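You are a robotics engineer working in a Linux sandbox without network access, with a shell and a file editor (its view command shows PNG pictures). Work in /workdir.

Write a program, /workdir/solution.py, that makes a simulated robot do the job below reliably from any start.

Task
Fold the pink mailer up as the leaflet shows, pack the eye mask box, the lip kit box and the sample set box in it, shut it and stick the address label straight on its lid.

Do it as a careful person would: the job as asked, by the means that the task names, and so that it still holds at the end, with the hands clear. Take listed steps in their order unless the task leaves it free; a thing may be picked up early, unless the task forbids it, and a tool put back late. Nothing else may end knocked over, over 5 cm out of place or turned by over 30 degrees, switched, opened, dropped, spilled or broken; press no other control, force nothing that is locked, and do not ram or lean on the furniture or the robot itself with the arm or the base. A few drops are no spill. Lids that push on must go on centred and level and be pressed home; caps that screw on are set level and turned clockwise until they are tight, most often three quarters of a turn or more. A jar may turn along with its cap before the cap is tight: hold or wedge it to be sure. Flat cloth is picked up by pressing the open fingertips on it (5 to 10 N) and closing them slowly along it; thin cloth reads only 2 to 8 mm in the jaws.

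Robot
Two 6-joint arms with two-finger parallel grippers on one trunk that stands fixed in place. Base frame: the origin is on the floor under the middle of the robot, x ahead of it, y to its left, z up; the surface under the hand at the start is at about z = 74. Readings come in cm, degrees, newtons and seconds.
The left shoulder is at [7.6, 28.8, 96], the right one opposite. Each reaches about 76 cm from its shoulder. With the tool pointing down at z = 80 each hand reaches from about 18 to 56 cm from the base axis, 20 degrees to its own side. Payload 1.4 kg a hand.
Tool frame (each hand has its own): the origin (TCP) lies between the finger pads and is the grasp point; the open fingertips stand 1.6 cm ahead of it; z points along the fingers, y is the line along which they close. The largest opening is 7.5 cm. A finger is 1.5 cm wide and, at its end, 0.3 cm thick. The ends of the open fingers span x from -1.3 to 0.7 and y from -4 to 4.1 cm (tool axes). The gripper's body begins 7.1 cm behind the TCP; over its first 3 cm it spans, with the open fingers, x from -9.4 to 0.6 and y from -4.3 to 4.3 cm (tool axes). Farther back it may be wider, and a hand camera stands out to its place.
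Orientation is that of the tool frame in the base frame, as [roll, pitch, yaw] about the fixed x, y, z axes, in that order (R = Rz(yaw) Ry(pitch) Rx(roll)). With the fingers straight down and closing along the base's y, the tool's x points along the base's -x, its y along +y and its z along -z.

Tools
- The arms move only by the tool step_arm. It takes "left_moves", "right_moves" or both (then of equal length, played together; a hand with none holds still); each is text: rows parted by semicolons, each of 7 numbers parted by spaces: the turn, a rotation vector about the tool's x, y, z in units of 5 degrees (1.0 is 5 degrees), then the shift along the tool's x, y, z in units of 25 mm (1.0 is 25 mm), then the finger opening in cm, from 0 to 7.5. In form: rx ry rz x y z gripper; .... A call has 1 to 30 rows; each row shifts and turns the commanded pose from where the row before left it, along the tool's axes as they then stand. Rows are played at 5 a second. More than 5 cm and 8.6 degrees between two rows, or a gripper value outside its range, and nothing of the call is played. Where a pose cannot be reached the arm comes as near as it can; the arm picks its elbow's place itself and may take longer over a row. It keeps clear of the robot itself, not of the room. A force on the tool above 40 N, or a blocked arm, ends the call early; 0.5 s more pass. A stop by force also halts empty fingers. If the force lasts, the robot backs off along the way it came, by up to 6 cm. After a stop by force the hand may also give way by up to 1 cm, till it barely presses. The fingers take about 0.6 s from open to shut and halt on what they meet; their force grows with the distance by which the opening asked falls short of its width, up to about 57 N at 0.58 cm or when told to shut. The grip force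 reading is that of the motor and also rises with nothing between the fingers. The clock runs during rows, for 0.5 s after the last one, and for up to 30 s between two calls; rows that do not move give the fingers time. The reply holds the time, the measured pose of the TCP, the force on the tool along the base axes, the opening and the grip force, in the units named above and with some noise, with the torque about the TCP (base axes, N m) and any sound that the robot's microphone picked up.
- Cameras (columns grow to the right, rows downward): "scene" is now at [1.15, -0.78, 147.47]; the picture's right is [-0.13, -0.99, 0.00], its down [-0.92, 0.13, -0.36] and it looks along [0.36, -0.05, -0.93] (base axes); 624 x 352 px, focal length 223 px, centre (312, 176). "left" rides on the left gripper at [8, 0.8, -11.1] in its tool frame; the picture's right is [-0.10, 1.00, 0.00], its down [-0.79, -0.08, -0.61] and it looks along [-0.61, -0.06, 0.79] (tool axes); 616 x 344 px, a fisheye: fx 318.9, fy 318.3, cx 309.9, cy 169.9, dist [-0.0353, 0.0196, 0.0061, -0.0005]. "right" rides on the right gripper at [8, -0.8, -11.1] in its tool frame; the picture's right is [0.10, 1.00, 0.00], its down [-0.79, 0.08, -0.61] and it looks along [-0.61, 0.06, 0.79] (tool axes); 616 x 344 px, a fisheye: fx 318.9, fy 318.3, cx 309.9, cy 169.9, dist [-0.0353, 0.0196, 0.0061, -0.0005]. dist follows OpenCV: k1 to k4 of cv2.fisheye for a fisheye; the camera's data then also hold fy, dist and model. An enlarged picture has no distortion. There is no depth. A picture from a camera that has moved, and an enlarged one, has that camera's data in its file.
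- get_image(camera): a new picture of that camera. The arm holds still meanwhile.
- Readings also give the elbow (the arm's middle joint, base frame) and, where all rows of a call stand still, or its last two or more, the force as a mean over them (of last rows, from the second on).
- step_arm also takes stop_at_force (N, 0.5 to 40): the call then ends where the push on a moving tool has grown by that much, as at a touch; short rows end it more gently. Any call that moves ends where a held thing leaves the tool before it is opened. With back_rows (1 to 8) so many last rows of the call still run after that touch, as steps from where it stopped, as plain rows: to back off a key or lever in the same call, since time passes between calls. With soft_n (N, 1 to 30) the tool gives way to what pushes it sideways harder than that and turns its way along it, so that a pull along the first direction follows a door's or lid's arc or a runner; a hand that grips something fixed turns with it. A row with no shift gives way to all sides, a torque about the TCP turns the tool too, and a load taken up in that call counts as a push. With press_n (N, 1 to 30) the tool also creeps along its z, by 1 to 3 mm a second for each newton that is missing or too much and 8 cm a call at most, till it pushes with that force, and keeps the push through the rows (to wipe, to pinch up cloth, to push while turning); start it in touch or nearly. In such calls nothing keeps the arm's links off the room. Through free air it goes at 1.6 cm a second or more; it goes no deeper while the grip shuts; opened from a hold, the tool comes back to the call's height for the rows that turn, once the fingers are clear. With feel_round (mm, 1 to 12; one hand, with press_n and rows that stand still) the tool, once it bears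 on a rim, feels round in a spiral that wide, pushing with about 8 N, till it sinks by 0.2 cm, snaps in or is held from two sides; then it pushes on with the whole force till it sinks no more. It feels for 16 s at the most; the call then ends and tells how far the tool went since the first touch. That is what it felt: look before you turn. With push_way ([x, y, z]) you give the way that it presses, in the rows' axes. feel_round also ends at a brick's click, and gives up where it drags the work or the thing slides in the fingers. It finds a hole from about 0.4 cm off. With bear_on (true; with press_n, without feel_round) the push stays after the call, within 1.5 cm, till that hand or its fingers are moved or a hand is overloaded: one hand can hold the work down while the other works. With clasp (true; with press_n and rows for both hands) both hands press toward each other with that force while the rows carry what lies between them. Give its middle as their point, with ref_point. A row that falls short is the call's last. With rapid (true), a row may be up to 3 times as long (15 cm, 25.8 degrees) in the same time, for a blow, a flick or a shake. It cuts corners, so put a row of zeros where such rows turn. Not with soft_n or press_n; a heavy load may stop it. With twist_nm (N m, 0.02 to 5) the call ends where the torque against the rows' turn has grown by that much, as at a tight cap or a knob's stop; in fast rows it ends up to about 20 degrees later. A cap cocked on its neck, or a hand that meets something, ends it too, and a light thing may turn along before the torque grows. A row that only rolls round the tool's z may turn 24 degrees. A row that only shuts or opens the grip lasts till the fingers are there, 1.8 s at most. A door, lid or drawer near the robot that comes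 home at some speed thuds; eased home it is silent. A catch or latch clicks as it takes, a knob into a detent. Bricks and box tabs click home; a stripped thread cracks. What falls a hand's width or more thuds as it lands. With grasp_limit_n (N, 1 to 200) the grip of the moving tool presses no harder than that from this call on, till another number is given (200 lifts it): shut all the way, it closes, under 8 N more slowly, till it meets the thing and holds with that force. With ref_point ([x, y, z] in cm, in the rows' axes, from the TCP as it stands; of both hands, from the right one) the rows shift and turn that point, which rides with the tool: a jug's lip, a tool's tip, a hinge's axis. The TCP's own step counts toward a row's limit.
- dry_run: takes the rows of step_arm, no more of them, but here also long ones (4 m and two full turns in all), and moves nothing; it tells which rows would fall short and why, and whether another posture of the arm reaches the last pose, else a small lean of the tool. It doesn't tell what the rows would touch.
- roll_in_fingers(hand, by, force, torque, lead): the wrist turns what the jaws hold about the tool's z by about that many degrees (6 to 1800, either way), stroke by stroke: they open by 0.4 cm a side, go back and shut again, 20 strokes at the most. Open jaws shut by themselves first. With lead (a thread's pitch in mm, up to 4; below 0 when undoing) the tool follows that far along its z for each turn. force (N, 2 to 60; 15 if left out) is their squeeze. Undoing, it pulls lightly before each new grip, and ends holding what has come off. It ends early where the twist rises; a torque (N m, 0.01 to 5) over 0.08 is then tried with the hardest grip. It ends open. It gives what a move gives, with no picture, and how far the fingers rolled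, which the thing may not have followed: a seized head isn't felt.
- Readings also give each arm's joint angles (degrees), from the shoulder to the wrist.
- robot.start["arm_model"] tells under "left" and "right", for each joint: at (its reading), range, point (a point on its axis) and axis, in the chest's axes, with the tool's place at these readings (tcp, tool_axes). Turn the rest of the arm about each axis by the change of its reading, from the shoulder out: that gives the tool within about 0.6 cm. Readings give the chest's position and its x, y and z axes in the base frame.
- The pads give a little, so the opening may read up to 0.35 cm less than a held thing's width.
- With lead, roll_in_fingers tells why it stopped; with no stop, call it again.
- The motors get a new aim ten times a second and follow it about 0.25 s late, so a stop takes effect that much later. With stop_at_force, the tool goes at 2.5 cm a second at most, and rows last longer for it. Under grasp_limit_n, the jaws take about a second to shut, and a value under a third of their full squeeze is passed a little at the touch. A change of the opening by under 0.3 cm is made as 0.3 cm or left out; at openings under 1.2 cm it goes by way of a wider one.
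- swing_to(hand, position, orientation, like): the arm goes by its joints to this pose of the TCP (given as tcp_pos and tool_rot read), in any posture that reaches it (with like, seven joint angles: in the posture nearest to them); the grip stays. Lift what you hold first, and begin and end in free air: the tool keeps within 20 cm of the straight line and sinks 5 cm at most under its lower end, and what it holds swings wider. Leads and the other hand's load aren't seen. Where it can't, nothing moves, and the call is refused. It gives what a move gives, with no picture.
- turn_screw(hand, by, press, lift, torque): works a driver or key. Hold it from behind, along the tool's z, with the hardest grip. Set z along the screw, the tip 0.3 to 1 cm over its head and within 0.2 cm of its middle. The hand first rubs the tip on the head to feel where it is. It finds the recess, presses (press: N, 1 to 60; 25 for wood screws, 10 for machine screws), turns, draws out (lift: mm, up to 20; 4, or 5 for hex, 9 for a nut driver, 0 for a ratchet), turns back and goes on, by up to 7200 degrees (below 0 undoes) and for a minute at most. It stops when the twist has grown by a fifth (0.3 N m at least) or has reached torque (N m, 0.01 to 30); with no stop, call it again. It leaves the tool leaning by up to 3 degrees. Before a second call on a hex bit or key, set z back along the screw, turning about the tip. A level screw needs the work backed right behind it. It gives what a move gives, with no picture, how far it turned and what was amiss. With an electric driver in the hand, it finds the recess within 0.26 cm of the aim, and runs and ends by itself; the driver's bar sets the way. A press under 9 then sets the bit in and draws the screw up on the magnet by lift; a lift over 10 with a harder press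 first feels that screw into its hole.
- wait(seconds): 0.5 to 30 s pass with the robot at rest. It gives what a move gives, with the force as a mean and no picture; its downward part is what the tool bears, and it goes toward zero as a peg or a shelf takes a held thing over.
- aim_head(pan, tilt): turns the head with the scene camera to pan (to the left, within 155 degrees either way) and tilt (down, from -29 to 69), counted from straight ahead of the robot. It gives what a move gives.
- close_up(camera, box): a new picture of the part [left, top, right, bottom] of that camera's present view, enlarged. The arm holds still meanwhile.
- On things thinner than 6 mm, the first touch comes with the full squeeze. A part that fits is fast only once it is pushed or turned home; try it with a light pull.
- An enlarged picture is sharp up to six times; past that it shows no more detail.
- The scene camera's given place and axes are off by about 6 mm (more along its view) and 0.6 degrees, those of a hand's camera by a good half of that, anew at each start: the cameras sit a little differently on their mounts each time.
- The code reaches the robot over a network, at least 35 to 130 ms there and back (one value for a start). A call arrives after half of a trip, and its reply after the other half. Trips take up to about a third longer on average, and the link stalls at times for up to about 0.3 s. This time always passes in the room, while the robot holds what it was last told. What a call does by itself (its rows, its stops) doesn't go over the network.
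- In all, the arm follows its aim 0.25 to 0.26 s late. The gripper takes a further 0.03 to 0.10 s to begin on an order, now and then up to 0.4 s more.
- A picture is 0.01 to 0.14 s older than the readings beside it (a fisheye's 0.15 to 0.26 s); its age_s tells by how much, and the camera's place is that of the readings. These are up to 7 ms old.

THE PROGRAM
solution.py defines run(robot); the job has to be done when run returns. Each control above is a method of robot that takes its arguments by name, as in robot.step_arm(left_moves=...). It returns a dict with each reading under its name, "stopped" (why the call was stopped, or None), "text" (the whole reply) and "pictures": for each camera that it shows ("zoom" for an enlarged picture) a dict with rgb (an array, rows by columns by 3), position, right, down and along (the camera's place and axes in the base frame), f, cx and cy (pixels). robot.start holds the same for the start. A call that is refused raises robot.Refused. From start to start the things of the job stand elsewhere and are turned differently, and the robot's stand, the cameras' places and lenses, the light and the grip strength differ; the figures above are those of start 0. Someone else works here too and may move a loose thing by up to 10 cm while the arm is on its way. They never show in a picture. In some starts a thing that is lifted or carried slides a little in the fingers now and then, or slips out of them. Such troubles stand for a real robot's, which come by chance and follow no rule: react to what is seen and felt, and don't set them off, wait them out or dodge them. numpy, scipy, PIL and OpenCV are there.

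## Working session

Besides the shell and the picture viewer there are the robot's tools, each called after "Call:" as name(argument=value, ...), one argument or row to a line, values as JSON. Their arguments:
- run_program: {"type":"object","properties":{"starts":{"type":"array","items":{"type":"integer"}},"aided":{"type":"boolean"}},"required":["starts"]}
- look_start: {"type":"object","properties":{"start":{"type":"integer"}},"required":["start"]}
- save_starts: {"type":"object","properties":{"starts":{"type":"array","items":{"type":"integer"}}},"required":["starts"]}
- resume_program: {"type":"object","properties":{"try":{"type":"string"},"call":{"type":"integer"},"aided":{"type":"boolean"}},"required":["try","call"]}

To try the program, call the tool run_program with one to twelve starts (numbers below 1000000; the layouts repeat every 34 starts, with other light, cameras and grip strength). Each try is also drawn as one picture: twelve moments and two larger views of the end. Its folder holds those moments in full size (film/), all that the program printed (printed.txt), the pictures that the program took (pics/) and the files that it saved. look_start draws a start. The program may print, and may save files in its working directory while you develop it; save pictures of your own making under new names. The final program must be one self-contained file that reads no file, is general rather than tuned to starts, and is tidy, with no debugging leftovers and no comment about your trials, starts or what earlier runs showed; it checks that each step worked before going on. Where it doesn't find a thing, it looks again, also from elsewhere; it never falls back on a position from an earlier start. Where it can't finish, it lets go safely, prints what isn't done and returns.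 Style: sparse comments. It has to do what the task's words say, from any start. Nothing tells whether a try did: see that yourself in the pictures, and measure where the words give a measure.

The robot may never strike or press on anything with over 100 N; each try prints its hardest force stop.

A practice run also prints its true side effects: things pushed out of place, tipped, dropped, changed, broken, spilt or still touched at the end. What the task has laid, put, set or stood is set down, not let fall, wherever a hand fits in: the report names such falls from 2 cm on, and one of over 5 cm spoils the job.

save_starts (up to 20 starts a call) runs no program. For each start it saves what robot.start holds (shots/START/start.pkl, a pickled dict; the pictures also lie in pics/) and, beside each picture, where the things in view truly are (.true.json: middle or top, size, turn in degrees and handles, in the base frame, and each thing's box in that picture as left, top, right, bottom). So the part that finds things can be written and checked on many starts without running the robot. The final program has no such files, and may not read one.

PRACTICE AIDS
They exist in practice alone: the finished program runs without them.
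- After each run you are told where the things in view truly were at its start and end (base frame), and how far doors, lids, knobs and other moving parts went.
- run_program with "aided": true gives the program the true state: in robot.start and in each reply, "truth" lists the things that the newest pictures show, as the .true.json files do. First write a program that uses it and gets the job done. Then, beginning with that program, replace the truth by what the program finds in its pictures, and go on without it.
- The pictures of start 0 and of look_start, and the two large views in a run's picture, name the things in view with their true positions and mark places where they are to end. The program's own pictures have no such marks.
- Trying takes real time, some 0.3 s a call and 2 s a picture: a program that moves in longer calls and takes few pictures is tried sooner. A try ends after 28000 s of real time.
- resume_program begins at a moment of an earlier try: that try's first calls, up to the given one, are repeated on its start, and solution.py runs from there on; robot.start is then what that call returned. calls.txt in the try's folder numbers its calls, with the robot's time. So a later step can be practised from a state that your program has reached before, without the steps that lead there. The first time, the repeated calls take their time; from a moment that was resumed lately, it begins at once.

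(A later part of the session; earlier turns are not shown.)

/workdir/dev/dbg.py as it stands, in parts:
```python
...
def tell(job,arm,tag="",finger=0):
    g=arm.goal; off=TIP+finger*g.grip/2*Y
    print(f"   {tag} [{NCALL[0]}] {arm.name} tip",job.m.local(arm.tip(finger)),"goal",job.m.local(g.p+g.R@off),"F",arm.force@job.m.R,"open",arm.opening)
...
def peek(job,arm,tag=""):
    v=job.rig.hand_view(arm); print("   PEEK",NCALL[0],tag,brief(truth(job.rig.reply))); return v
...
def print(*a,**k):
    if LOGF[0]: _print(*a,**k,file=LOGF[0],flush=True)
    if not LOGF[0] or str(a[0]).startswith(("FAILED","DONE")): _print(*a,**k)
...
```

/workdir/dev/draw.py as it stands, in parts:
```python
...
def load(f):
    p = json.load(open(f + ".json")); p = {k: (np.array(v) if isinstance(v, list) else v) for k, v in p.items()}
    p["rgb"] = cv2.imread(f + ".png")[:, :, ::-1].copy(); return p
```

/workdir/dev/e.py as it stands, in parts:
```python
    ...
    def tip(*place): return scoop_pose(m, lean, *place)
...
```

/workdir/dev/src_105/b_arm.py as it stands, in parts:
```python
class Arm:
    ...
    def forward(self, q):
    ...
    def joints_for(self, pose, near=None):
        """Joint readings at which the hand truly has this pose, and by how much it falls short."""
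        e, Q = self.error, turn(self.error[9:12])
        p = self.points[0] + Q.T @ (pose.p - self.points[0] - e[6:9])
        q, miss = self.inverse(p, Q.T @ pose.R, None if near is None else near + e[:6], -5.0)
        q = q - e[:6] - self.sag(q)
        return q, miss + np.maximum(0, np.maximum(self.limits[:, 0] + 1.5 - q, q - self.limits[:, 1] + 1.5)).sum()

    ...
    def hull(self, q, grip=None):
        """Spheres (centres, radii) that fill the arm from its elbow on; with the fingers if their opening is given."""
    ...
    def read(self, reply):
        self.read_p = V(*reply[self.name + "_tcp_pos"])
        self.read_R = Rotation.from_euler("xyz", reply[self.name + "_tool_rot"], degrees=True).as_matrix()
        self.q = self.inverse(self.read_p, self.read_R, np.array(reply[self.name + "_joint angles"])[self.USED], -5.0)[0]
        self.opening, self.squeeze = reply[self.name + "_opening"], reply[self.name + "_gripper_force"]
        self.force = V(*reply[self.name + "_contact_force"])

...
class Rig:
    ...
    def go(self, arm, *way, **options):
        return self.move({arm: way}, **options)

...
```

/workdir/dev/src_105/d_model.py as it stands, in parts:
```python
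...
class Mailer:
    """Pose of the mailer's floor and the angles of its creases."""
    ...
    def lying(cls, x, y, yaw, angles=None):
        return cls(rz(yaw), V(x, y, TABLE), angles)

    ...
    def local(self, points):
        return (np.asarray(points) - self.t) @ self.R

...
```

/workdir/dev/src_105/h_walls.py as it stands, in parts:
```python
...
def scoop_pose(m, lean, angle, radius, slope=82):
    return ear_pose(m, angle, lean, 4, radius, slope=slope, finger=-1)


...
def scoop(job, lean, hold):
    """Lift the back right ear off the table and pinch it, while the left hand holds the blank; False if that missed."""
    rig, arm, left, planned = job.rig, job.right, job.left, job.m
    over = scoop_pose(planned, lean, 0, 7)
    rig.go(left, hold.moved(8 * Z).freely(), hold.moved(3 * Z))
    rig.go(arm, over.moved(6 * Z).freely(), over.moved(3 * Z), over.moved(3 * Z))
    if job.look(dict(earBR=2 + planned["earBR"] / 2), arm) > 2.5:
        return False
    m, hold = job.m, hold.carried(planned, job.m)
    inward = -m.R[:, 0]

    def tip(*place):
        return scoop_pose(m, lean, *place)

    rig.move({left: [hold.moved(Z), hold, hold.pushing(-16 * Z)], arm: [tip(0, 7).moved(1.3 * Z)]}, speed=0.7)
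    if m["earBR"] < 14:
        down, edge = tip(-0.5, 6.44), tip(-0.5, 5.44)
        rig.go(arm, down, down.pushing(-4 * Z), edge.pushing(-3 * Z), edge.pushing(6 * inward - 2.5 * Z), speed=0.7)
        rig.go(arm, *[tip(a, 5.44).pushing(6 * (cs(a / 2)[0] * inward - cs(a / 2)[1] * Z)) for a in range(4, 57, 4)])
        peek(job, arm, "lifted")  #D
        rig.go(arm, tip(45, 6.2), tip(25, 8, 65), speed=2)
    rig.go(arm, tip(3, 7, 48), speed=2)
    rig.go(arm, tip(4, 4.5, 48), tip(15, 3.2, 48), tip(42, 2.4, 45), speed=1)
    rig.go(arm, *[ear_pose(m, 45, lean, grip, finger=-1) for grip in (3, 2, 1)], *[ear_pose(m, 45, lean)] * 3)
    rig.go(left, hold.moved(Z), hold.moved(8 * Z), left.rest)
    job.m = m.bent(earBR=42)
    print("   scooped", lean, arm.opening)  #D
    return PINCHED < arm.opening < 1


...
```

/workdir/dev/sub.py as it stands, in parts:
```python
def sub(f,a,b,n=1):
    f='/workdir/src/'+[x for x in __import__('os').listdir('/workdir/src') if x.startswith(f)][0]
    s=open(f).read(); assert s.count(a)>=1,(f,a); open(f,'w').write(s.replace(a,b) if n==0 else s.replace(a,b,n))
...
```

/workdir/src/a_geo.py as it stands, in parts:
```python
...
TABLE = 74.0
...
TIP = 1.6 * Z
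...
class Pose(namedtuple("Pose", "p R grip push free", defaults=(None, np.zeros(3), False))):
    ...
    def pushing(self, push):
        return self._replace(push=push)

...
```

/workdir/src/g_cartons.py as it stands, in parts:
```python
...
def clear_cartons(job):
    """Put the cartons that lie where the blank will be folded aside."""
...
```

```bash
cd /workdir && cat dev/env.py | head -30; cat > /tmp/t1.py <<'EOF'
exec(open('/workdir/dev/env.py').read())
for run,(x,y,yaw) in (("108_start114",(37.6,5.1,-127)),("108_start118",(37.5,1.1,-109)),("105_start24",(33.9,8.3,-119)),("108_start112",(36,0,-105))):
    job,_=load(f"runs/{run}/clear_cartons.pkl",None)
    arm=job.right; m=Mailer.lying(x,y,yaw,job.m.angles)
    print(run)
    for p in ((0,5.44),(56,5.44),(3,7,48),(4,4.5,48),(15,3.2,48),(42,2.4,45)):
        pose=scoop_pose(m,0,*p); q,miss=arm.joints_for(pose)
        P,R,pts,ax=arm.forward(q); J=np.r_[np.cross(ax,P-pts).T/100,ax.T]
        Fm=np.linalg.inv(J.T)[:3]
        c,r=arm.hull(q,4); 
        Jt=np.cross(ax,P+R@TIP-pts).T/100; C=Jt@np.diag(np.radians(1/arm.STIFFNESS))@Jt.T*100; C=m.R.T@C@m.R
        print(p,q.round(0),"Fmax",np.linalg.norm(np.abs(Fm)@(arm.FRICTION*arm.STIFFNESS)).round(1),"tip",m.local(pose.p+pose.R@(TIP-2*Y)),"low",(c[:,2]-r-TABLE).min().round(2),np.argmin(c[:,2]-r),"C",C[0,0].round(2),C[0,2].round(2),C[2,2].round(2))
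EOF
python /tmp/t1.py
```

```text
import glob
for f in sorted(glob.glob('/workdir/src/[a-y]_*.py')): exec(compile(open(f).read(),f,'exec'))
exec(open('/workdir/dev/dbg.py').read())
def fresh(s=21): return Job(Fake(pickle.load(open(f'/workdir/shots/{s}/start.pkl','rb'))))
def picfile(run,n):
    calls=[int(l.split()[0]) for l in open(f'/workdir/runs/{run}/calls.txt') if l.split()[-1] in('get_image','close_up')]
    fs=[f for f in sorted(glob.glob(f'/workdir/runs/{run}/pics/*.png')) if '/000_' not in f]
    return dict(zip(calls[::-1],fs[::-1]))[n]
def pic(run,n):
    f=picfile(run,n); d=json.load(open(f[:-4]+'.json')); d['rgb']=cv2.imread(f)[:,:,::-1].copy(); return d
108_start114
(0, 5.44) [ 24.  36. 112.  23.  84.  62.] Fmax 7.8 tip [14.42  8.8   0.15] low 0.11 24 C 0.8 -0.27 0.25
(56, 5.44) [ 26.  33. 103.  34.  85.  64.] Fmax 8.3 tip [12.02  8.8   4.66] low 4.62 24 C 0.77 -0.27 0.29
(3, 7, 48) [ 12.  28. 147. -32.  62.  58.] Fmax 7.7 tip [15.97  8.8   0.52] low 0.25 24 C 0.41 -0.34 0.39
(4, 4.5, 48) [ 16.  30. 142. -31.  64.  61.] Fmax 7.6 tip [13.47  8.8   0.46] low 0.19 24 C 0.44 -0.37 0.43
(15, 3.2, 48) [ 17.  30. 140. -29.  65.  62.] Fmax 7.5 tip [12.07  8.8   0.98] low 0.71 24 C 0.44 -0.39 0.46
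(42, 2.4, 45) [ 18.  31. 139. -32.  64.  64.] Fmax 7.5 tip [10.76  8.8   1.76] low 1.46 24 C 0.41 -0.39 0.5
108_start118
(0, 5.44) [19. 43. 98. 29. 83. 39.] Fmax 8.1 tip [14.42  8.8   0.15] low 0.1 24 C 0.65 -0.22 0.27
(56, 5.44) [22. 40. 91. 39. 83. 42.] Fmax 8.7 tip [12.02  8.8   4.66] low 4.61 24 C 0.65 -0.22 0.3
(3, 7, 48) [  3.  37. 121.  -2.  51.  30.] Fmax 6.9 tip [15.97  8.8   0.52] low 0.24 24 C 0.3 -0.23 0.37
(4, 4.5, 48) [  7.  38. 119.  -4.  52.  35.] Fmax 6.9 tip [13.47  8.8   0.46] low 0.19 24 C 0.32 -0.25 0.4
(15, 3.2, 48) [  9.  38. 118.  -4.  53.  37.] Fmax 7.1 tip [12.07  8.8   0.98] low 0.7 24 C 0.32 -0.26 0.42
(42, 2.4, 45) [ 10.  38. 118.  -6.  50.  39.] Fmax 7.1 tip [10.76  8.8   1.76] low 1.45 24 C 0.3 -0.25 0.45
105_start24
(0, 5.44) [ 30.  36. 111.  23.  83.  64.] Fmax 8.0 tip [14.42  8.8   0.15] low 0.11 24 C 0.78 -0.27 0.26
(56, 5.44) [ 32.  34. 103.  34.  84.  66.] Fmax 8.4 tip [12.02  8.8   4.66] low 4.62 24 C 0.75 -0.27 0.3
(3, 7, 48) [ 17.  29. 145. -30.  60.  60.] Fmax 7.8 tip [15.97  8.8   0.52] low 0.25 24 C 0.38 -0.32 0.39
(4, 4.5, 48) [ 21.  31. 141. -29.  62.  63.] Fmax 7.7 tip [13.47  8.8   0.46] low 0.2 24 C 0.4 -0.35 0.43
(15, 3.2, 48) [ 22.  31. 139. -27.  63.  65.] Fmax 7.6 tip [12.07  8.8   0.98] low 0.71 24 C 0.41 -0.37 0.46
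(42, 2.4, 45) [ 23.  31. 138. -30.  62.  67.] Fmax 7.6 tip [10.76  8.8   1.76] low 1.46 24 C 0.38 -0.36 0.5
108_start112
(0, 5.44) [17. 45. 96. 37. 84. 34.] Fmax 8.1 tip [14.42  8.8   0.15] low 0.12 24 C 0.61 -0.13 0.23
(56, 5.44) [20. 42. 89. 46. 84. 37.] Fmax 8.8 tip [12.02  8.8   4.66] low 4.63 24 C 0.62 -0.13 0.25
(3, 7, 48) [  1.  40. 116.  12.  51.  23.] Fmax 7.0 tip [15.97  8.8   0.52] low 0.25 24 C 0.31 -0.21 0.33
(4, 4.5, 48) [  5.  41. 114.   9.  52.  28.] Fmax 6.9 tip [13.47  8.8   0.46] low 0.2 24 C 0.33 -0.22 0.35
(15, 3.2, 48) [  7.  41. 114.   9.  52.  30.] Fmax 7.0 tip [12.07  8.8   0.98] low 0.71 24 C 0.33 -0.23 0.37
(42, 2.4, 45) [  8.  41. 114.   6.  50.  32.] Fmax 7.1 tip [10.76  8.8   1.76] low 1.47 24 C 0.31 -0.23 0.39
```

```bash
cd /workdir && python - <<'EOF'
import glob,re,collections
st=collections.defaultdict(list)
for f in sorted(glob.glob('runs/*/log.txt')):
    n,s=re.search(r'(\d+)_start(\d+)',f).groups()
    if int(n)<85: continue
    r=re.findall(r'scooped \S+ ([\d.]+)',open(f).read())
    if r: st[int(s)%34].append(''.join('+' if 0.1<float(x)<1 else '-' for x in r))
for k in sorted(st): print(k,' '.join(st[k]),end=' | ')
EOF
cat dev/mk.sh; cat dev/sub.py | head -30
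```

```text
0 + | 1 + | 3 --+ --+ + + | 4 + + | 5 -+ + + | 6 --+ + | 7 + | 8 + | 9 + | 10 + -+ + | 11 --+ + --+ | 12 + + + --+ | 13 + + | 14 + -+ | 15 + + + | 16 + + + + | 17 + + | 18 + + | 19 + + | 20 + -+ | 21 + + | 22 + | 23 + | 24 -+ | 25 + | 26 + | 27 + | 28 + + | 29 + -+ | 30 -+ | 31 + + | 32 + | 33 + | #!/bin/bash
# usage: mk.sh [last step]            whole run up to that step
#        mk.sh last first RUNDIR      resume: starts at step 'first' from the checkpoint before it
cd /workdir; cat src/[a-y]_*.py dev/dbg.py > solution.py
python - "$@" <<'P'
import sys,re
a=sys.argv[1:]; src=open('solution.py').read(); exec(src)
names=[s.__name__ for s in STEPS]; last=a[0] if a and a[0]!='-' else None
if len(a)>1:
    path=f"/workdir/runs/{a[2]}/{names[names.index(a[1])-1]}.pkl"; n=load(path,None)[1]; print("resume",a[2],"call",n)
    body=f"drive(robot,{a[1]!r},{last!r},{path!r})"
else: body=f"drive(robot,None,{last!r})"
open('solution.py','a').write(f"def run(robot):\n    {body}\n")
P
def sub(f,a,b,n=1):
    f='/workdir/src/'+[x for x in __import__('os').listdir('/workdir/src') if x.startswith(f)][0]
    s=open(f).read(); assert s.count(a)>=1,(f,a); open(f,'w').write(s.replace(a,b) if n==0 else s.replace(a,b,n))
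def fn(f,name,text,kind="def "):
    """replace a top-level def"""
    import re,os
    f='/workdir/src/'+[x for x in os.listdir('/workdir/src') if x.startswith(f)][0]
    s=open(f).read(); a=re.search(r'^'+kind+name+r'\b',s,re.M).start(); m=re.search(r'\n\n\n',s[a:]); b=a+m.end() if m else len(s)
    open(f,'w').write(s[:a]+(text.strip('\n')+'\n\n\n' if text.strip() else '')+s[b:])
def meth(f,name,text):
    """replace a method"""
    import re,os
    f='/workdir/src/'+[x for x in os.listdir('/workdir/src') if x.startswith(f)][0]
    s=open(f).read(); a=re.search(r'^    def '+name+r'\(',s,re.M).start(); m=re.search(r'\n\n(?=    def |    @|\n)',s[a:]); b=a+m.start()
    open(f,'w').write(s[:a]+text.strip('\n')+s[b:])
```

```bash
cd /workdir && for f in runs/{08[5-9],09?,10?}_start*/log.txt; do if grep -q "scooped [-0-9]* 0.0" $f; then echo -n "$(dirname $f | cut -d/ -f2) "; fi; done; echo
cat > /tmp/ed.py <<'EOF'
exec(open('/workdir/dev/sub.py').read())
sub('h_w','''    if m["earBR"] < 14:
        down, edge = tip(-0.5, 6.44), tip(-0.5, 5.44)
        rig.go(arm, down, down.pushing(-4 * Z), edge.pushing(-3 * Z), edge.pushing(6 * inward - 2.5 * Z), speed=0.7)
''','''    if m["earBR"] < 18:
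        down, edge = tip(-0.5, 6.44), tip(-0.5, 5.44)
        rig.go(arm, down, down.pushing(-4 * Z), edge.pushing(-3 * Z), edge.pushing(6 * inward - 4 * Z), speed=0.7)
        tell(job, arm, "in", -1)  #D
        rig.go(arm, *[edge.pushing(2.5 * inward - 7 * Z)] * 2)
        tell(job, arm, "seat", -1)  #D
        rig.go(arm, edge.pushing(6 * inward - 7 * Z), edge.pushing(6 * inward - 3.5 * Z))
        tell(job, arm, "in", -1)  #D
''')
sub('h_w','''    rig.go(arm, tip(3, 7, 48), speed=2)
    rig.go(arm, tip(4, 4.5, 48), tip(15, 3.2, 48), tip(42, 2.4, 45), speed=1)
''','''    rig.go(arm, tip(6, 7, 48), speed=2)
    tell(job, arm, "before", -1); peek(job, arm, "rest")  #D
    rig.go(arm, tip(9, 5, 48), tip(20, 3.6, 48), tip(42, 2.4, 45), speed=1)
''')
EOF
python /tmp/ed.py; dev/mk.sh fetch_blank
```

```text
089_start3 089_start5 089_start6 090_start11 090_start3 091_start10 105_start24 105_start30 105_start63 108_start113 108_start114 108_start116 108_start122 
```

Call:
run_program(
  starts=[3,5,6,11,10,24,30,63,113,114,116,122],
  aided=true,
)

```text
start 3: the program ran to its end; ended at 234 s after 115 calls; force stops 0; side effects: parcel right back ear is still touched; picture: runs/110_start3/film.png
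truly, at the start (base frame, cm): pink mailer middle [41.5, 2.6, 74.1], turned 124.0 degrees; eye mask box middle [24.2, -31.2, 74.8], turned 8.0 degrees; pink mailer inside top [41.2, 2.4, 74.3], turned 124.0 degrees; lip kit box middle [45.0, -27.3, 74.8], turned -180.0 degrees; sample set box middle [55.2, -24.7, 74.8], turned -53.0 degrees; address label middle [29.7, 32.4, 81.5], turned -87.0 degrees; pink mailer right back ear middle [27.7, 7.4, 74.1], turned to 0.0 degrees (shut 90.0, open 0.0); pink mailer left lid wing middle [32.3, -16.1, 74.1], turned to 0.0 degrees (shut 90.0, open 0.0); pink mailer right lid wing middle [20.7, 1.5, 74.1], turned to 0.0 degrees (shut 90.0, open 0.0); pink mailer right outer wall middle [34.6, 13.1, 74.1], turned to -0.0 degrees (shut 90.0, open 0.0); pink mailer right wall top middle [32.7, 16.0, 74.1], turned to 0.0 degrees (shut 90.0, open 0.0); pink mailer right inner wall middle [30.8, 18.8, 74.1], turned to 0.0 degrees (shut 90.0, open 0.0); pink mailer back wall middle [34.0, -2.4, 74.1], turned to -0.0 degrees (shut 90.0, open 0.0); pink mailer left back ear middle [40.5, -12.0, 74.1], turned to 0.0 degrees (shut 90.0, open 0.0); pink mailer lid middle [26.5, -7.3, 74.1], turned to -0.0 degrees (shut 90.0, open 0.0); pink mailer tuck flap middle [19.4, -12.0, 74.1], turned to -0.0 degrees (shut 90.0, open 0.0)
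truly, at the end (base frame, cm): pink mailer middle [37.2, -2.1, 74.3], turned -113.0 degrees; eye mask box middle [32.9, -41.1, 74.8], turned -1.0 degrees; pink mailer inside top [37.6, -2.3, 74.5], turned -113.0 degrees; lip kit box middle [44.8, -40.8, 74.8], turned 179.0 degrees; sample set box middle [55.5, -41.1, 74.8], turned 0.0 degrees; address label middle [29.7, 32.4, 81.5], turned -87.0 degrees; pink mailer right back ear middle [41.2, -15.7, 76.0], turned to 40.0 degrees (shut 90.0, open 0.0); pink mailer right lid wing middle [49.8, -18.8, 74.2], turned to 0.1 degrees (shut 90.0, open 0.0); pink mailer right outer wall middle [32.4, -13.6, 74.4], turned to 0.1 degrees (shut 90.0, open 0.0); pink mailer right wall top middle [31.0, -16.9, 74.4], turned to -0.0 degrees (shut 90.0, open 0.0); pink mailer right inner wall middle [29.7, -20.0, 74.4], turned to -0.0 degrees (shut 90.0, open 0.0); pink mailer back wall middle [45.6, -5.6, 74.2], turned to -0.7 degrees (shut 90.0, open 0.0); pink mailer lid middle [53.8, -9.0, 74.2], turned to 0.9 degrees (shut 90.0, open 0.0); pink mailer right front ear middle [24.5, -9.4, 74.4], turned to 0.0 degrees (shut 90.0, open 0.0); pink mailer tuck flap middle [61.6, -12.3, 74.2], turned to -0.0 degrees (shut 90.0, open 0.0); pink mailer front wall middle [28.9, 1.4, 74.3], turned to 0.3 degrees (shut 90.0, open 0.0)
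truly, parts that move: pink mailer right back ear turns from 90 (shut) to 0 (open) degrees: 0 at the start, 0 to 58.6 on the way, 40 at the end; pink mailer left lid wing turns from 90 (shut) to 0 (open) degrees: 0 at the start, 0 to 0 on the way, 0 at the end; pink mailer right lid wing turns from 90 (shut) to 0 (open) degrees: 0 at the start, 0 to 0.1 on the way, 0.1 at the end; pink mailer right outer wall turns from 90 (shut) to 0 (open) degrees: -0 at the start, -0 to 0.1 on the way, 0.1 at the end; pink mailer right wall top turns from 90 (shut) to 0 (open) degrees: 0 at the start, 0 to 0 on the way, -0 at the end; pink mailer right inner wall turns from 90 (shut) to 0 (open) degrees: 0 at the start, 0 to 0 on the way, -0 at the end; pink mailer back wall turns from 90 (shut) to 0 (open) degrees: -0 at the start, -0.7 to -0 on the way, -0.7 at the end; pink mailer left back ear turns from 90 (shut) to 0 (open) degrees: 0 at the start, 0 to 0 on the way, 0 at the end
DONE

start 5: the program ran to its end; ended at 128 s after 72 calls; force stops 0; side effects: parcel right back ear is still touched; picture: runs/110_start5/film.png
truly, at the start (base frame, cm): pink mailer middle [33.0, -2.2, 74.1], turned -109.0 degrees; eye mask box middle [24.2, -36.3, 74.8], turned 22.0 degrees; pink mailer inside top [33.3, -2.3, 74.3], turned -109.0 degrees; lip kit box middle [36.4, -29.7, 74.8], turned -155.0 degrees; sample set box middle [53.1, -34.4, 74.8], turned -57.0 degrees; address label middle [30.9, 36.2, 81.5], turned -103.0 degrees; pink mailer front wall middle [24.4, 0.7, 74.1], turned to 0.0 degrees (shut 90.0, open 0.0); pink mailer left front ear middle [28.2, 11.7, 74.1], turned to -0.0 degrees (shut 90.0, open 0.0); pink mailer right inner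 wall middle [26.7, -20.6, 74.1], turned to 0.0 degrees (shut 90.0, open 0.0); pink mailer right wall top middle [27.8, -17.3, 74.1], turned to 0.0 degrees (shut 90.0, open 0.0); pink mailer right back ear middle [37.7, -16.1, 74.1], turned to 0.0 degrees (shut 90.0, open 0.0); pink mailer right outer wall middle [29.0, -14.0, 74.1], turned to -0.0 degrees (shut 90.0, open 0.0); pink mailer left outer wall middle [37.0, 9.7, 74.1], turned to -0.0 degrees (shut 90.0, open 0.0); pink mailer left wall top middle [38.1, 13.0, 74.1], turned to 0.0 degrees (shut 90.0, open 0.0); pink mailer right lid wing middle [46.6, -17.9, 74.1], turned to 0.0 degrees (shut 90.0, open 0.0); pink mailer left inner wall middle [39.2, 16.2, 74.1], turned to 0.0 degrees (shut 90.0, open 0.0)
truly, at the end (base frame, cm): pink mailer middle [35.7, 0.8, 74.5], turned -110.0 degrees; eye mask box middle [32.2, -44.7, 74.8], turned -1.0 degrees; pink mailer inside top [36.1, 0.7, 74.7], turned -110.0 degrees; lip kit box middle [54.1, -44.2, 74.8], turned 179.0 degrees; sample set box middle [43.1, -44.2, 74.8], turned -1.0 degrees; address label middle [30.9, 36.2, 81.5], turned -103.0 degrees; pink mailer right back ear middle [40.4, -12.6, 76.0], turned to 40.0 degrees (shut 90.0, open 0.0); pink mailer right outer wall middle [31.4, -10.9, 74.5], turned to -0.1 degrees (shut 90.0, open 0.0); pink mailer right wall top middle [30.2, -14.2, 74.5], turned to 0.1 degrees (shut 90.0, open 0.0); pink mailer right lid wing middle [49.0, -15.2, 74.2], turned to 0.4 degrees (shut 90.0, open 0.0); pink mailer right inner wall middle [29.0, -17.4, 74.5], turned to 0.1 degrees (shut 90.0, open 0.0); pink mailer back wall middle [44.2, -2.3, 74.3], turned to -1.8 degrees (shut 90.0, open 0.0); pink mailer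 lid middle [52.5, -5.3, 74.1], turned to 2.8 degrees (shut 90.0, open 0.0); pink mailer right front ear middle [23.3, -7.0, 74.7], turned to 0.0 degrees (shut 90.0, open 0.0); pink mailer front wall middle [27.2, 3.9, 74.7], turned to 0.0 degrees (shut 90.0, open 0.0); pink mailer tuck flap middle [60.5, -8.2, 74.2], turned to -0.0 degrees (shut 90.0, open 0.0)
truly, parts that move: pink mailer front wall turns from 90 (shut) to 0 (open) degrees: 0 at the start, 0 to 0 on the way, 0 at the end; pink mailer left front ear turns from 90 (shut) to 0 (open) degrees: -0 at the start, -0 to -0 on the way, -0 at the end; pink mailer right inner wall turns from 90 (shut) to 0 (open) degrees: 0 at the start, 0 to 0.1 on the way, 0.1 at the end; pink mailer right wall top turns from 90 (shut) to 0 (open) degrees: 0 at the start, 0 to 0.1 on the way, 0.1 at the end; pink mailer right back ear turns from 90 (shut) to 0 (open) degrees: 0 at the start, 0 to 51 on the way, 40 at the end; pink mailer right outer wall turns from 90 (shut) to 0 (open) degrees: -0 at the start, -0.1 to -0 on the way, -0.1 at the end; pink mailer left outer wall turns from 90 (shut) to 0 (open) degrees: -0 at the start, -0 to -0 on the way, 0 at the end; pink mailer left wall top turns from 90 (shut) to 0 (open) degrees: 0 at the start, 0 to 0 on the way, -0 at the end
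DONE

start 6: the program ran to its end; ended at 131 s after 73 calls; force stops 0; side effects: parcel right back ear is still touched; picture: runs/110_start6/film.png
truly, at the start (base frame, cm): pink mailer middle [23.9, 6.5, 74.1], turned -94.0 degrees; eye mask box middle [40.1, -33.2, 74.8], turned -136.0 degrees; pink mailer inside top [24.3, 6.4, 74.3], turned -94.0 degrees; lip kit box middle [24.3, -38.7, 74.8], turned -130.0 degrees; sample set box middle [33.4, -16.1, 74.8], turned 48.0 degrees; address label middle [30.5, 43.0, 81.5], turned -116.0 degrees; pink mailer left back ear middle [33.6, 17.4, 74.1], turned to 0.0 degrees (shut 90.0, open 0.0); pink mailer back wall middle [32.9, 5.8, 74.1], turned to -0.0 degrees (shut 90.0, open 0.0); pink mailer left outer wall middle [24.7, 18.9, 74.1], turned to -0.0 degrees (shut 90.0, open 0.0); pink mailer left wall top middle [25.0, 22.4, 74.1], turned to 0.0 degrees (shut 90.0, open 0.0); pink mailer left lid wing middle [42.6, 15.7, 74.1], turned to 0.0 degrees (shut 90.0, open 0.0); pink mailer lid middle [41.8, 5.2, 74.1], turned to -0.0 degrees (shut 90.0, open 0.0); pink mailer left inner wall middle [25.2, 25.8, 74.1], turned to 0.0 degrees (shut 90.0, open 0.0); pink mailer left front ear middle [15.8, 18.7, 74.1], turned to -0.0 degrees (shut 90.0, open 0.0); pink mailer front wall middle [14.9, 7.1, 74.1], turned to -0.0 degrees (shut 90.0, open 0.0); pink mailer right back ear middle [32.0, -5.7, 74.1], turned to 0.0 degrees (shut 90.0, open 0.0)
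truly, at the end (base frame, cm): pink mailer middle [38.8, -3.7, 74.8], turned -110.0 degrees; eye mask box middle [32.7, -38.2, 74.8], turned -180.0 degrees; pink mailer inside top [39.1, -3.8, 74.9], turned -110.0 degrees; lip kit box middle [49.0, -37.6, 74.8], turned 180.0 degrees; sample set box middle [43.4, -45.2, 74.8], turned 0.0 degrees; address label middle [30.5, 43.0, 81.5], turned -116.0 degrees; pink mailer right back ear middle [43.5, -17.1, 76.0], turned to 40.0 degrees (shut 90.0, open 0.0); pink mailer right outer wall middle [34.5, -15.5, 74.8], turned to -0.1 degrees (shut 90.0, open 0.0); pink mailer right wall top middle [33.3, -18.7, 74.8], turned to 0.1 degrees (shut 90.0, open 0.0); pink mailer right lid wing middle [52.1, -19.7, 74.2], turned to 0.6 degrees (shut 90.0, open 0.0); pink mailer right inner wall middle [32.2, -22.0, 74.8], turned to 0.1 degrees (shut 90.0, open 0.0); pink mailer back wall middle [47.3, -6.8, 74.3], turned to -1.2 degrees (shut 90.0, open 0.0); pink mailer lid middle [55.6, -9.8, 74.1], turned to 3.5 degrees (shut 90.0, open 0.0); pink mailer right front ear middle [26.4, -11.6, 75.1], turned to 0.0 degrees (shut 90.0, open 0.0); pink mailer front wall middle [30.3, -0.6, 75.1], turned to 0.4 degrees (shut 90.0, open 0.0); pink mailer tuck flap middle [63.6, -12.7, 74.2], turned to 0.0 degrees (shut 90.0, open 0.0)
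truly, parts that move: pink mailer left back ear turns from 90 (shut) to 0 (open) degrees: 0 at the start, 0 to 0 on the way, 0 at the end; pink mailer back wall turns from 90 (shut) to 0 (open) degrees: -0 at the start, -1.2 to -0 on the way, -1.2 at the end; pink mailer left outer wall turns from 90 (shut) to 0 (open) degrees: -0 at the start, -0 to -0 on the way, 0 at the end; pink mailer left wall top turns from 90 (shut) to 0 (open) degrees: 0 at the start, 0 to 0 on the way, -0 at the end; pink mailer left lid wing turns from 90 (shut) to 0 (open) degrees: 0 at the start, 0 to 0 on the way, 0 at the end; pink mailer lid turns from 90 (shut) to 0 (open) degrees: -0 at the start, -0 to 3.5 on the way, 3.5 at the end; pink mailer left inner wall turns from 90 (shut) to 0 (open) degrees: 0 at the start, 0 to 0 on the way, 0 at the end; pink mailer left front ear turns from 90 (shut) to 0 (open) degrees: -0 at the start, -0 to -0 on the way, -0 at the end
DONE

start 11: the program ran to its end; ended at 132 s after 72 calls; force stops 0; side effects: parcel right back ear is still touched; picture: runs/110_start11/film.png
truly, at the start (base frame, cm): pink mailer middle [31.9, 8.6, 74.1], turned -102.0 degrees; eye mask box middle [34.5, -26.2, 74.8], turned 163.0 degrees; pink mailer inside top [32.3, 8.5, 74.3], turned -102.0 degrees; lip kit box middle [38.7, -14.8, 74.8], turned -117.0 degrees; sample set box middle [58.5, -19.5, 74.8], turned -55.0 degrees; address label middle [25.1, 46.1, 81.5], turned -114.0 degrees; pink mailer right inner wall middle [27.8, -10.4, 74.1], turned to 0.0 degrees (shut 90.0, open 0.0); pink mailer right wall top middle [28.5, -7.1, 74.1], turned to 0.0 degrees (shut 90.0, open 0.0); pink mailer right outer wall middle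 [29.3, -3.7, 74.1], turned to -0.0 degrees (shut 90.0, open 0.0); pink mailer right back ear middle [38.2, -4.7, 74.1], turned to 0.0 degrees (shut 90.0, open 0.0); pink mailer right front ear middle [20.7, -0.9, 74.1], turned to -0.0 degrees (shut 90.0, open 0.0); pink mailer left outer wall middle [34.5, 20.8, 74.1], turned to -0.0 degrees (shut 90.0, open 0.0); pink mailer left front ear middle [25.6, 21.8, 74.1], turned to -0.0 degrees (shut 90.0, open 0.0); pink mailer right lid wing middle [47.3, -5.5, 74.1], turned to 0.0 degrees (shut 90.0, open 0.0); pink mailer front wall middle [23.1, 10.5, 74.1], turned to 0.0 degrees (shut 90.0, open 0.0); pink mailer left wall top middle [35.3, 24.2, 74.1], turned to 0.0 degrees (shut 90.0, open 0.0)
truly, at the end (base frame, cm): pink mailer middle [37.2, 1.0, 74.5], turned -112.0 degrees; eye mask box middle [31.5, -34.7, 74.8], turned 179.0 degrees; pink mailer inside top [37.5, 0.9, 74.6], turned -112.0 degrees; lip kit box middle [53.8, -34.6, 74.8], turned 179.0 degrees; sample set box middle [42.3, -34.7, 74.8], turned 0.0 degrees; address label middle [25.1, 46.1, 81.5], turned -114.0 degrees; pink mailer right back ear middle [41.4, -12.6, 76.0], turned to 39.2 degrees (shut 90.0, open 0.0); pink mailer right lid wing middle [50.0, -15.5, 74.3], turned to 0.2 degrees (shut 90.0, open 0.0); pink mailer right outer wall middle [32.5, -10.6, 74.6], turned to -0.0 degrees (shut 90.0, open 0.0); pink mailer right wall top middle [31.2, -13.8, 74.6], turned to 0.0 degrees (shut 90.0, open 0.0); pink mailer right inner wall middle [29.9, -17.0, 74.6], turned to 0.0 degrees (shut 90.0, open 0.0); pink mailer back wall middle [45.6, -2.4, 74.3], turned to -1.2 degrees (shut 90.0, open 0.0); pink mailer lid middle [53.8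, -5.7, 74.2], turned to 2.0 degrees (shut 90.0, open 0.0); pink mailer right front ear middle [24.6, -6.5, 74.7], turned to -0.0 degrees (shut 90.0, open 0.0); pink mailer tuck flap middle [61.7, -8.8, 74.2], turned to -0.0 degrees (shut 90.0, open 0.0); pink mailer front wall middle [28.8, 4.4, 74.6], turned to 0.1 degrees (shut 90.0, open 0.0)
truly, parts that move: pink mailer right inner wall turns from 90 (shut) to 0 (open) degrees: 0 at the start, 0 to 0 on the way, 0 at the end; pink mailer right wall top turns from 90 (shut) to 0 (open) degrees: 0 at the start, 0 to 0 on the way, 0 at the end; pink mailer right outer wall turns from 90 (shut) to 0 (open) degrees: -0 at the start, -0 to -0 on the way, -0 at the end; pink mailer right back ear turns from 90 (shut) to 0 (open) degrees: 0 at the start, 0 to 55.6 on the way, 39.2 at the end; pink mailer right front ear turns from 90 (shut) to 0 (open) degrees: -0 at the start, -0 to -0 on the way, -0 at the end; pink mailer left outer wall turns from 90 (shut) to 0 (open) degrees: -0 at the start, -0 to -0 on the way, 0 at the end; pink mailer left front ear turns from 90 (shut) to 0 (open) degrees: -0 at the start, -0 to -0 on the way, -0 at the end; pink mailer right lid wing turns from 90 (shut) to 0 (open) degrees: 0 at the start, 0 to 0.2 on the way, 0.2 at the end
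DONE

start 10: the program ran to its end; ended at 139 s after 72 calls; force stops 0; side effects: parcel right back ear is still touched; picture: runs/110_start10/film.png
truly, at the start (base frame, cm): pink mailer middle [34.0, 19.6, 74.1], turned -98.0 degrees; eye mask box middle [31.1, -13.4, 74.8], turned 109.0 degrees; pink mailer inside top [34.4, 19.6, 74.3], turned -98.0 degrees; lip kit box middle [32.4, -26.3, 74.8], turned -60.0 degrees; sample set box middle [54.7, -2.1, 74.8], turned 85.0 degrees; address label middle [34.7, 56.2, 81.5], turned -57.0 degrees; pink mailer left front ear middle [26.9, 32.4, 74.1], turned to -0.0 degrees (shut 90.0, open 0.0); pink mailer front wall middle [25.1, 20.9, 74.1], turned to -0.0 degrees (shut 90.0, open 0.0); pink mailer right inner wall middle [31.1, 0.4, 74.1], turned to 0.0 degrees (shut 90.0, open 0.0); pink mailer left outer wall middle [35.8, 32.0, 74.1], turned to -0.0 degrees (shut 90.0, open 0.0); pink mailer right wall top middle [31.6, 3.8, 74.1], turned to 0.0 degrees (shut 90.0, open 0.0); pink mailer left wall top middle [36.3, 35.4, 74.1], turned to 0.0 degrees (shut 90.0, open 0.0); pink mailer right outer wall middle [32.1, 7.2, 74.1], turned to -0.0 degrees (shut 90.0, open 0.0); pink mailer left inner wall middle [36.8, 38.8, 74.1], turned to 0.0 degrees (shut 90.0, open 0.0); pink mailer right front ear middle [23.4, 9.4, 74.1], turned to -0.0 degrees (shut 90.0, open 0.0); pink mailer left back ear middle [44.5, 29.8, 74.1], turned to 0.0 degrees (shut 90.0, open 0.0)
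truly, at the end (base frame, cm): pink mailer middle [36.2, 1.3, 74.2], turned -114.0 degrees; eye mask box middle [43.2, -33.2, 74.8], turned 179.0 degrees; pink mailer inside top [36.6, 1.1, 74.4], turned -114.0 degrees; lip kit box middle [31.4, -32.5, 74.8], turned -1.0 degrees; sample set box middle [54.5, -33.1, 74.8], turned 2.0 degrees; address label middle [34.7, 56.2, 81.5], turned -57.0 degrees; pink mailer right back ear middle [40.0, -12.4, 75.9], turned to 40.0 degrees (shut 90.0, open 0.0); pink mailer right lid wing middle [48.5, -15.6, 74.2], turned to 0.1 degrees (shut 90.0, open 0.0); pink mailer right outer wall middle [31.2, -10.2, 74.3], turned to 0.0 degrees (shut 90.0, open 0.0); pink mailer right wall top middle [29.8, -13.4, 74.3], turned to 0.0 degrees (shut 90.0, open 0.0); pink mailer back wall middle [44.5, -2.3, 74.2], turned to -0.4 degrees (shut 90.0, open 0.0); pink mailer right inner wall middle [28.5, -16.5, 74.3], turned to 0.0 degrees (shut 90.0, open 0.0); pink mailer lid middle [52.7, -5.9, 74.2], turned to 0.5 degrees (shut 90.0, open 0.0); pink mailer right front ear middle [23.4, -5.8, 74.3], turned to 0.0 degrees (shut 90.0, open 0.0); pink mailer tuck flap middle [60.5, -9.3, 74.2], turned to -0.0 degrees (shut 90.0, open 0.0); pink mailer front wall middle [28.0, 4.9, 74.2], turned to 0.0 degrees (shut 90.0, open 0.0)
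truly, parts that move: pink mailer left front ear turns from 90 (shut) to 0 (open) degrees: -0 at the start, -0 to -0 on the way, -0 at the end; pink mailer front wall turns from 90 (shut) to 0 (open) degrees: -0 at the start, -0 to -0 on the way, 0 at the end; pink mailer right inner wall turns from 90 (shut) to 0 (open) degrees: 0 at the start, 0 to 0 on the way, 0 at the end; pink mailer left outer wall turns from 90 (shut) to 0 (open) degrees: -0 at the start, -0 to -0 on the way, 0 at the end; pink mailer right wall top turns from 90 (shut) to 0 (open) degrees: 0 at the start, 0 to 0 on the way, 0 at the end; pink mailer left wall top turns from 90 (shut) to 0 (open) degrees: 0 at the start, 0 to 0 on the way, -0 at the end; pink mailer right outer wall turns from 90 (shut) to 0 (open) degrees: -0 at the start, -0 to -0 on the way, 0 at the end; pink mailer left inner wall turns from 90 (shut) to 0 (open) degrees: 0 at the start, 0 to 0 on the way, 0 at the end
DONE

start 24: the program ran to its end; ended at 111 s after 66 calls; force stops 1, the hardest at 40 N; side effects: parcel right back ear is still touched; picture: runs/110_start24/film.png
truly, at the start (base frame, cm): pink mailer middle [34.4, 8.7, 74.1], turned -120.0 degrees; eye mask box middle [35.3, -23.8, 74.8], turned 118.0 degrees; pink mailer inside top [34.8, 8.5, 74.3], turned -120.0 degrees; lip kit box middle [30.0, -38.0, 74.8], turned 23.0 degrees; sample set box middle [54.1, -21.3, 74.8], turned 42.0 degrees; address label middle [34.2, 49.8, 81.5], turned -67.0 degrees; pink mailer front wall middle [26.6, 13.1, 74.1], turned to 0.0 degrees (shut 90.0, open 0.0); pink mailer left front ear middle [32.4, 23.2, 74.1], turned to -0.0 degrees (shut 90.0, open 0.0); pink mailer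 right back ear middle [36.4, -5.8, 74.1], turned to 0.0 degrees (shut 90.0, open 0.0); pink mailer right lid wing middle [44.9, -9.4, 74.1], turned to 0.0 degrees (shut 90.0, open 0.0); pink mailer left outer wall middle [40.6, 19.5, 74.1], turned to -0.0 degrees (shut 90.0, open 0.0); pink mailer back wall middle [42.3, 4.2, 74.1], turned to -0.0 degrees (shut 90.0, open 0.0); pink mailer right front ear middle [20.9, 3.0, 74.1], turned to -0.0 degrees (shut 90.0, open 0.0); pink mailer right inner wall middle [24.8, -8.2, 74.1], turned to 0.0 degrees (shut 90.0, open 0.0); pink mailer left wall top middle [42.3, 22.6, 74.1], turned to 0.0 degrees (shut 90.0, open 0.0); pink mailer right outer wall middle [28.2, -2.2, 74.1], turned to -0.0 degrees (shut 90.0, open 0.0)
truly, at the end (base frame, cm): pink mailer middle [38.7, 1.5, 74.7], turned -111.0 degrees; eye mask box middle [41.0, -32.2, 74.8], turned 180.0 degrees; pink mailer inside top [39.1, 1.4, 74.9], turned -111.0 degrees; lip kit box middle [30.0, -38.0, 74.8], turned 23.0 degrees; sample set box middle [52.4, -32.0, 74.8], turned 0.0 degrees; address label middle [34.2, 49.8, 81.5], turned -67.0 degrees; pink mailer right back ear middle [43.1, -12.0, 76.0], turned to 40.3 degrees (shut 90.0, open 0.0); pink mailer right outer wall middle [34.1, -10.1, 74.7], turned to 0.1 degrees (shut 90.0, open 0.0); pink mailer right wall top middle [32.9, -13.3, 74.7], turned to 0.2 degrees (shut 90.0, open 0.0); pink mailer right lid wing middle [51.6, -14.8, 74.2], turned to 0.5 degrees (shut 90.0, open 0.0); pink mailer right inner wall middle [31.6, -16.5, 74.8], turned to 0.2 degrees (shut 90.0, open 0.0); pink mailer back wall middle [47.1, -1.8, 74.3], turned to -1.3 degrees (shut 90.0, open 0.0); pink mailer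 lid middle [55.4, -5.0, 74.2], turned to 3.3 degrees (shut 90.0, open 0.0); pink mailer right front ear middle [26.1, -6.0, 75.1], turned to 0.0 degrees (shut 90.0, open 0.0); pink mailer front wall middle [30.3, 4.8, 75.1], turned to 0.6 degrees (shut 90.0, open 0.0); pink mailer tuck flap middle [63.3, -8.1, 74.2], turned to 0.0 degrees (shut 90.0, open 0.0)
truly, parts that move: pink mailer front wall turns from 90 (shut) to 0 (open) degrees: 0 at the start, 0 to 0.6 on the way, 0.6 at the end; pink mailer left front ear turns from 90 (shut) to 0 (open) degrees: -0 at the start, -0 to -0 on the way, -0 at the end; pink mailer right back ear turns from 90 (shut) to 0 (open) degrees: 0 at the start, 0 to 46.3 on the way, 40.3 at the end; pink mailer right lid wing turns from 90 (shut) to 0 (open) degrees: 0 at the start, 0 to 0.5 on the way, 0.5 at the end; pink mailer left outer wall turns from 90 (shut) to 0 (open) degrees: -0 at the start, -0 to -0 on the way, 0 at the end; pink mailer back wall turns from 90 (shut) to 0 (open) degrees: -0 at the start, -1.3 to -0 on the way, -1.3 at the end; pink mailer right front ear turns from 90 (shut) to 0 (open) degrees: -0 at the start, -0 to -0 on the way, 0 at the end; pink mailer right inner wall turns from 90 (shut) to 0 (open) degrees: 0 at the start, 0 to 0.2 on the way, 0.2 at the end
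DONE

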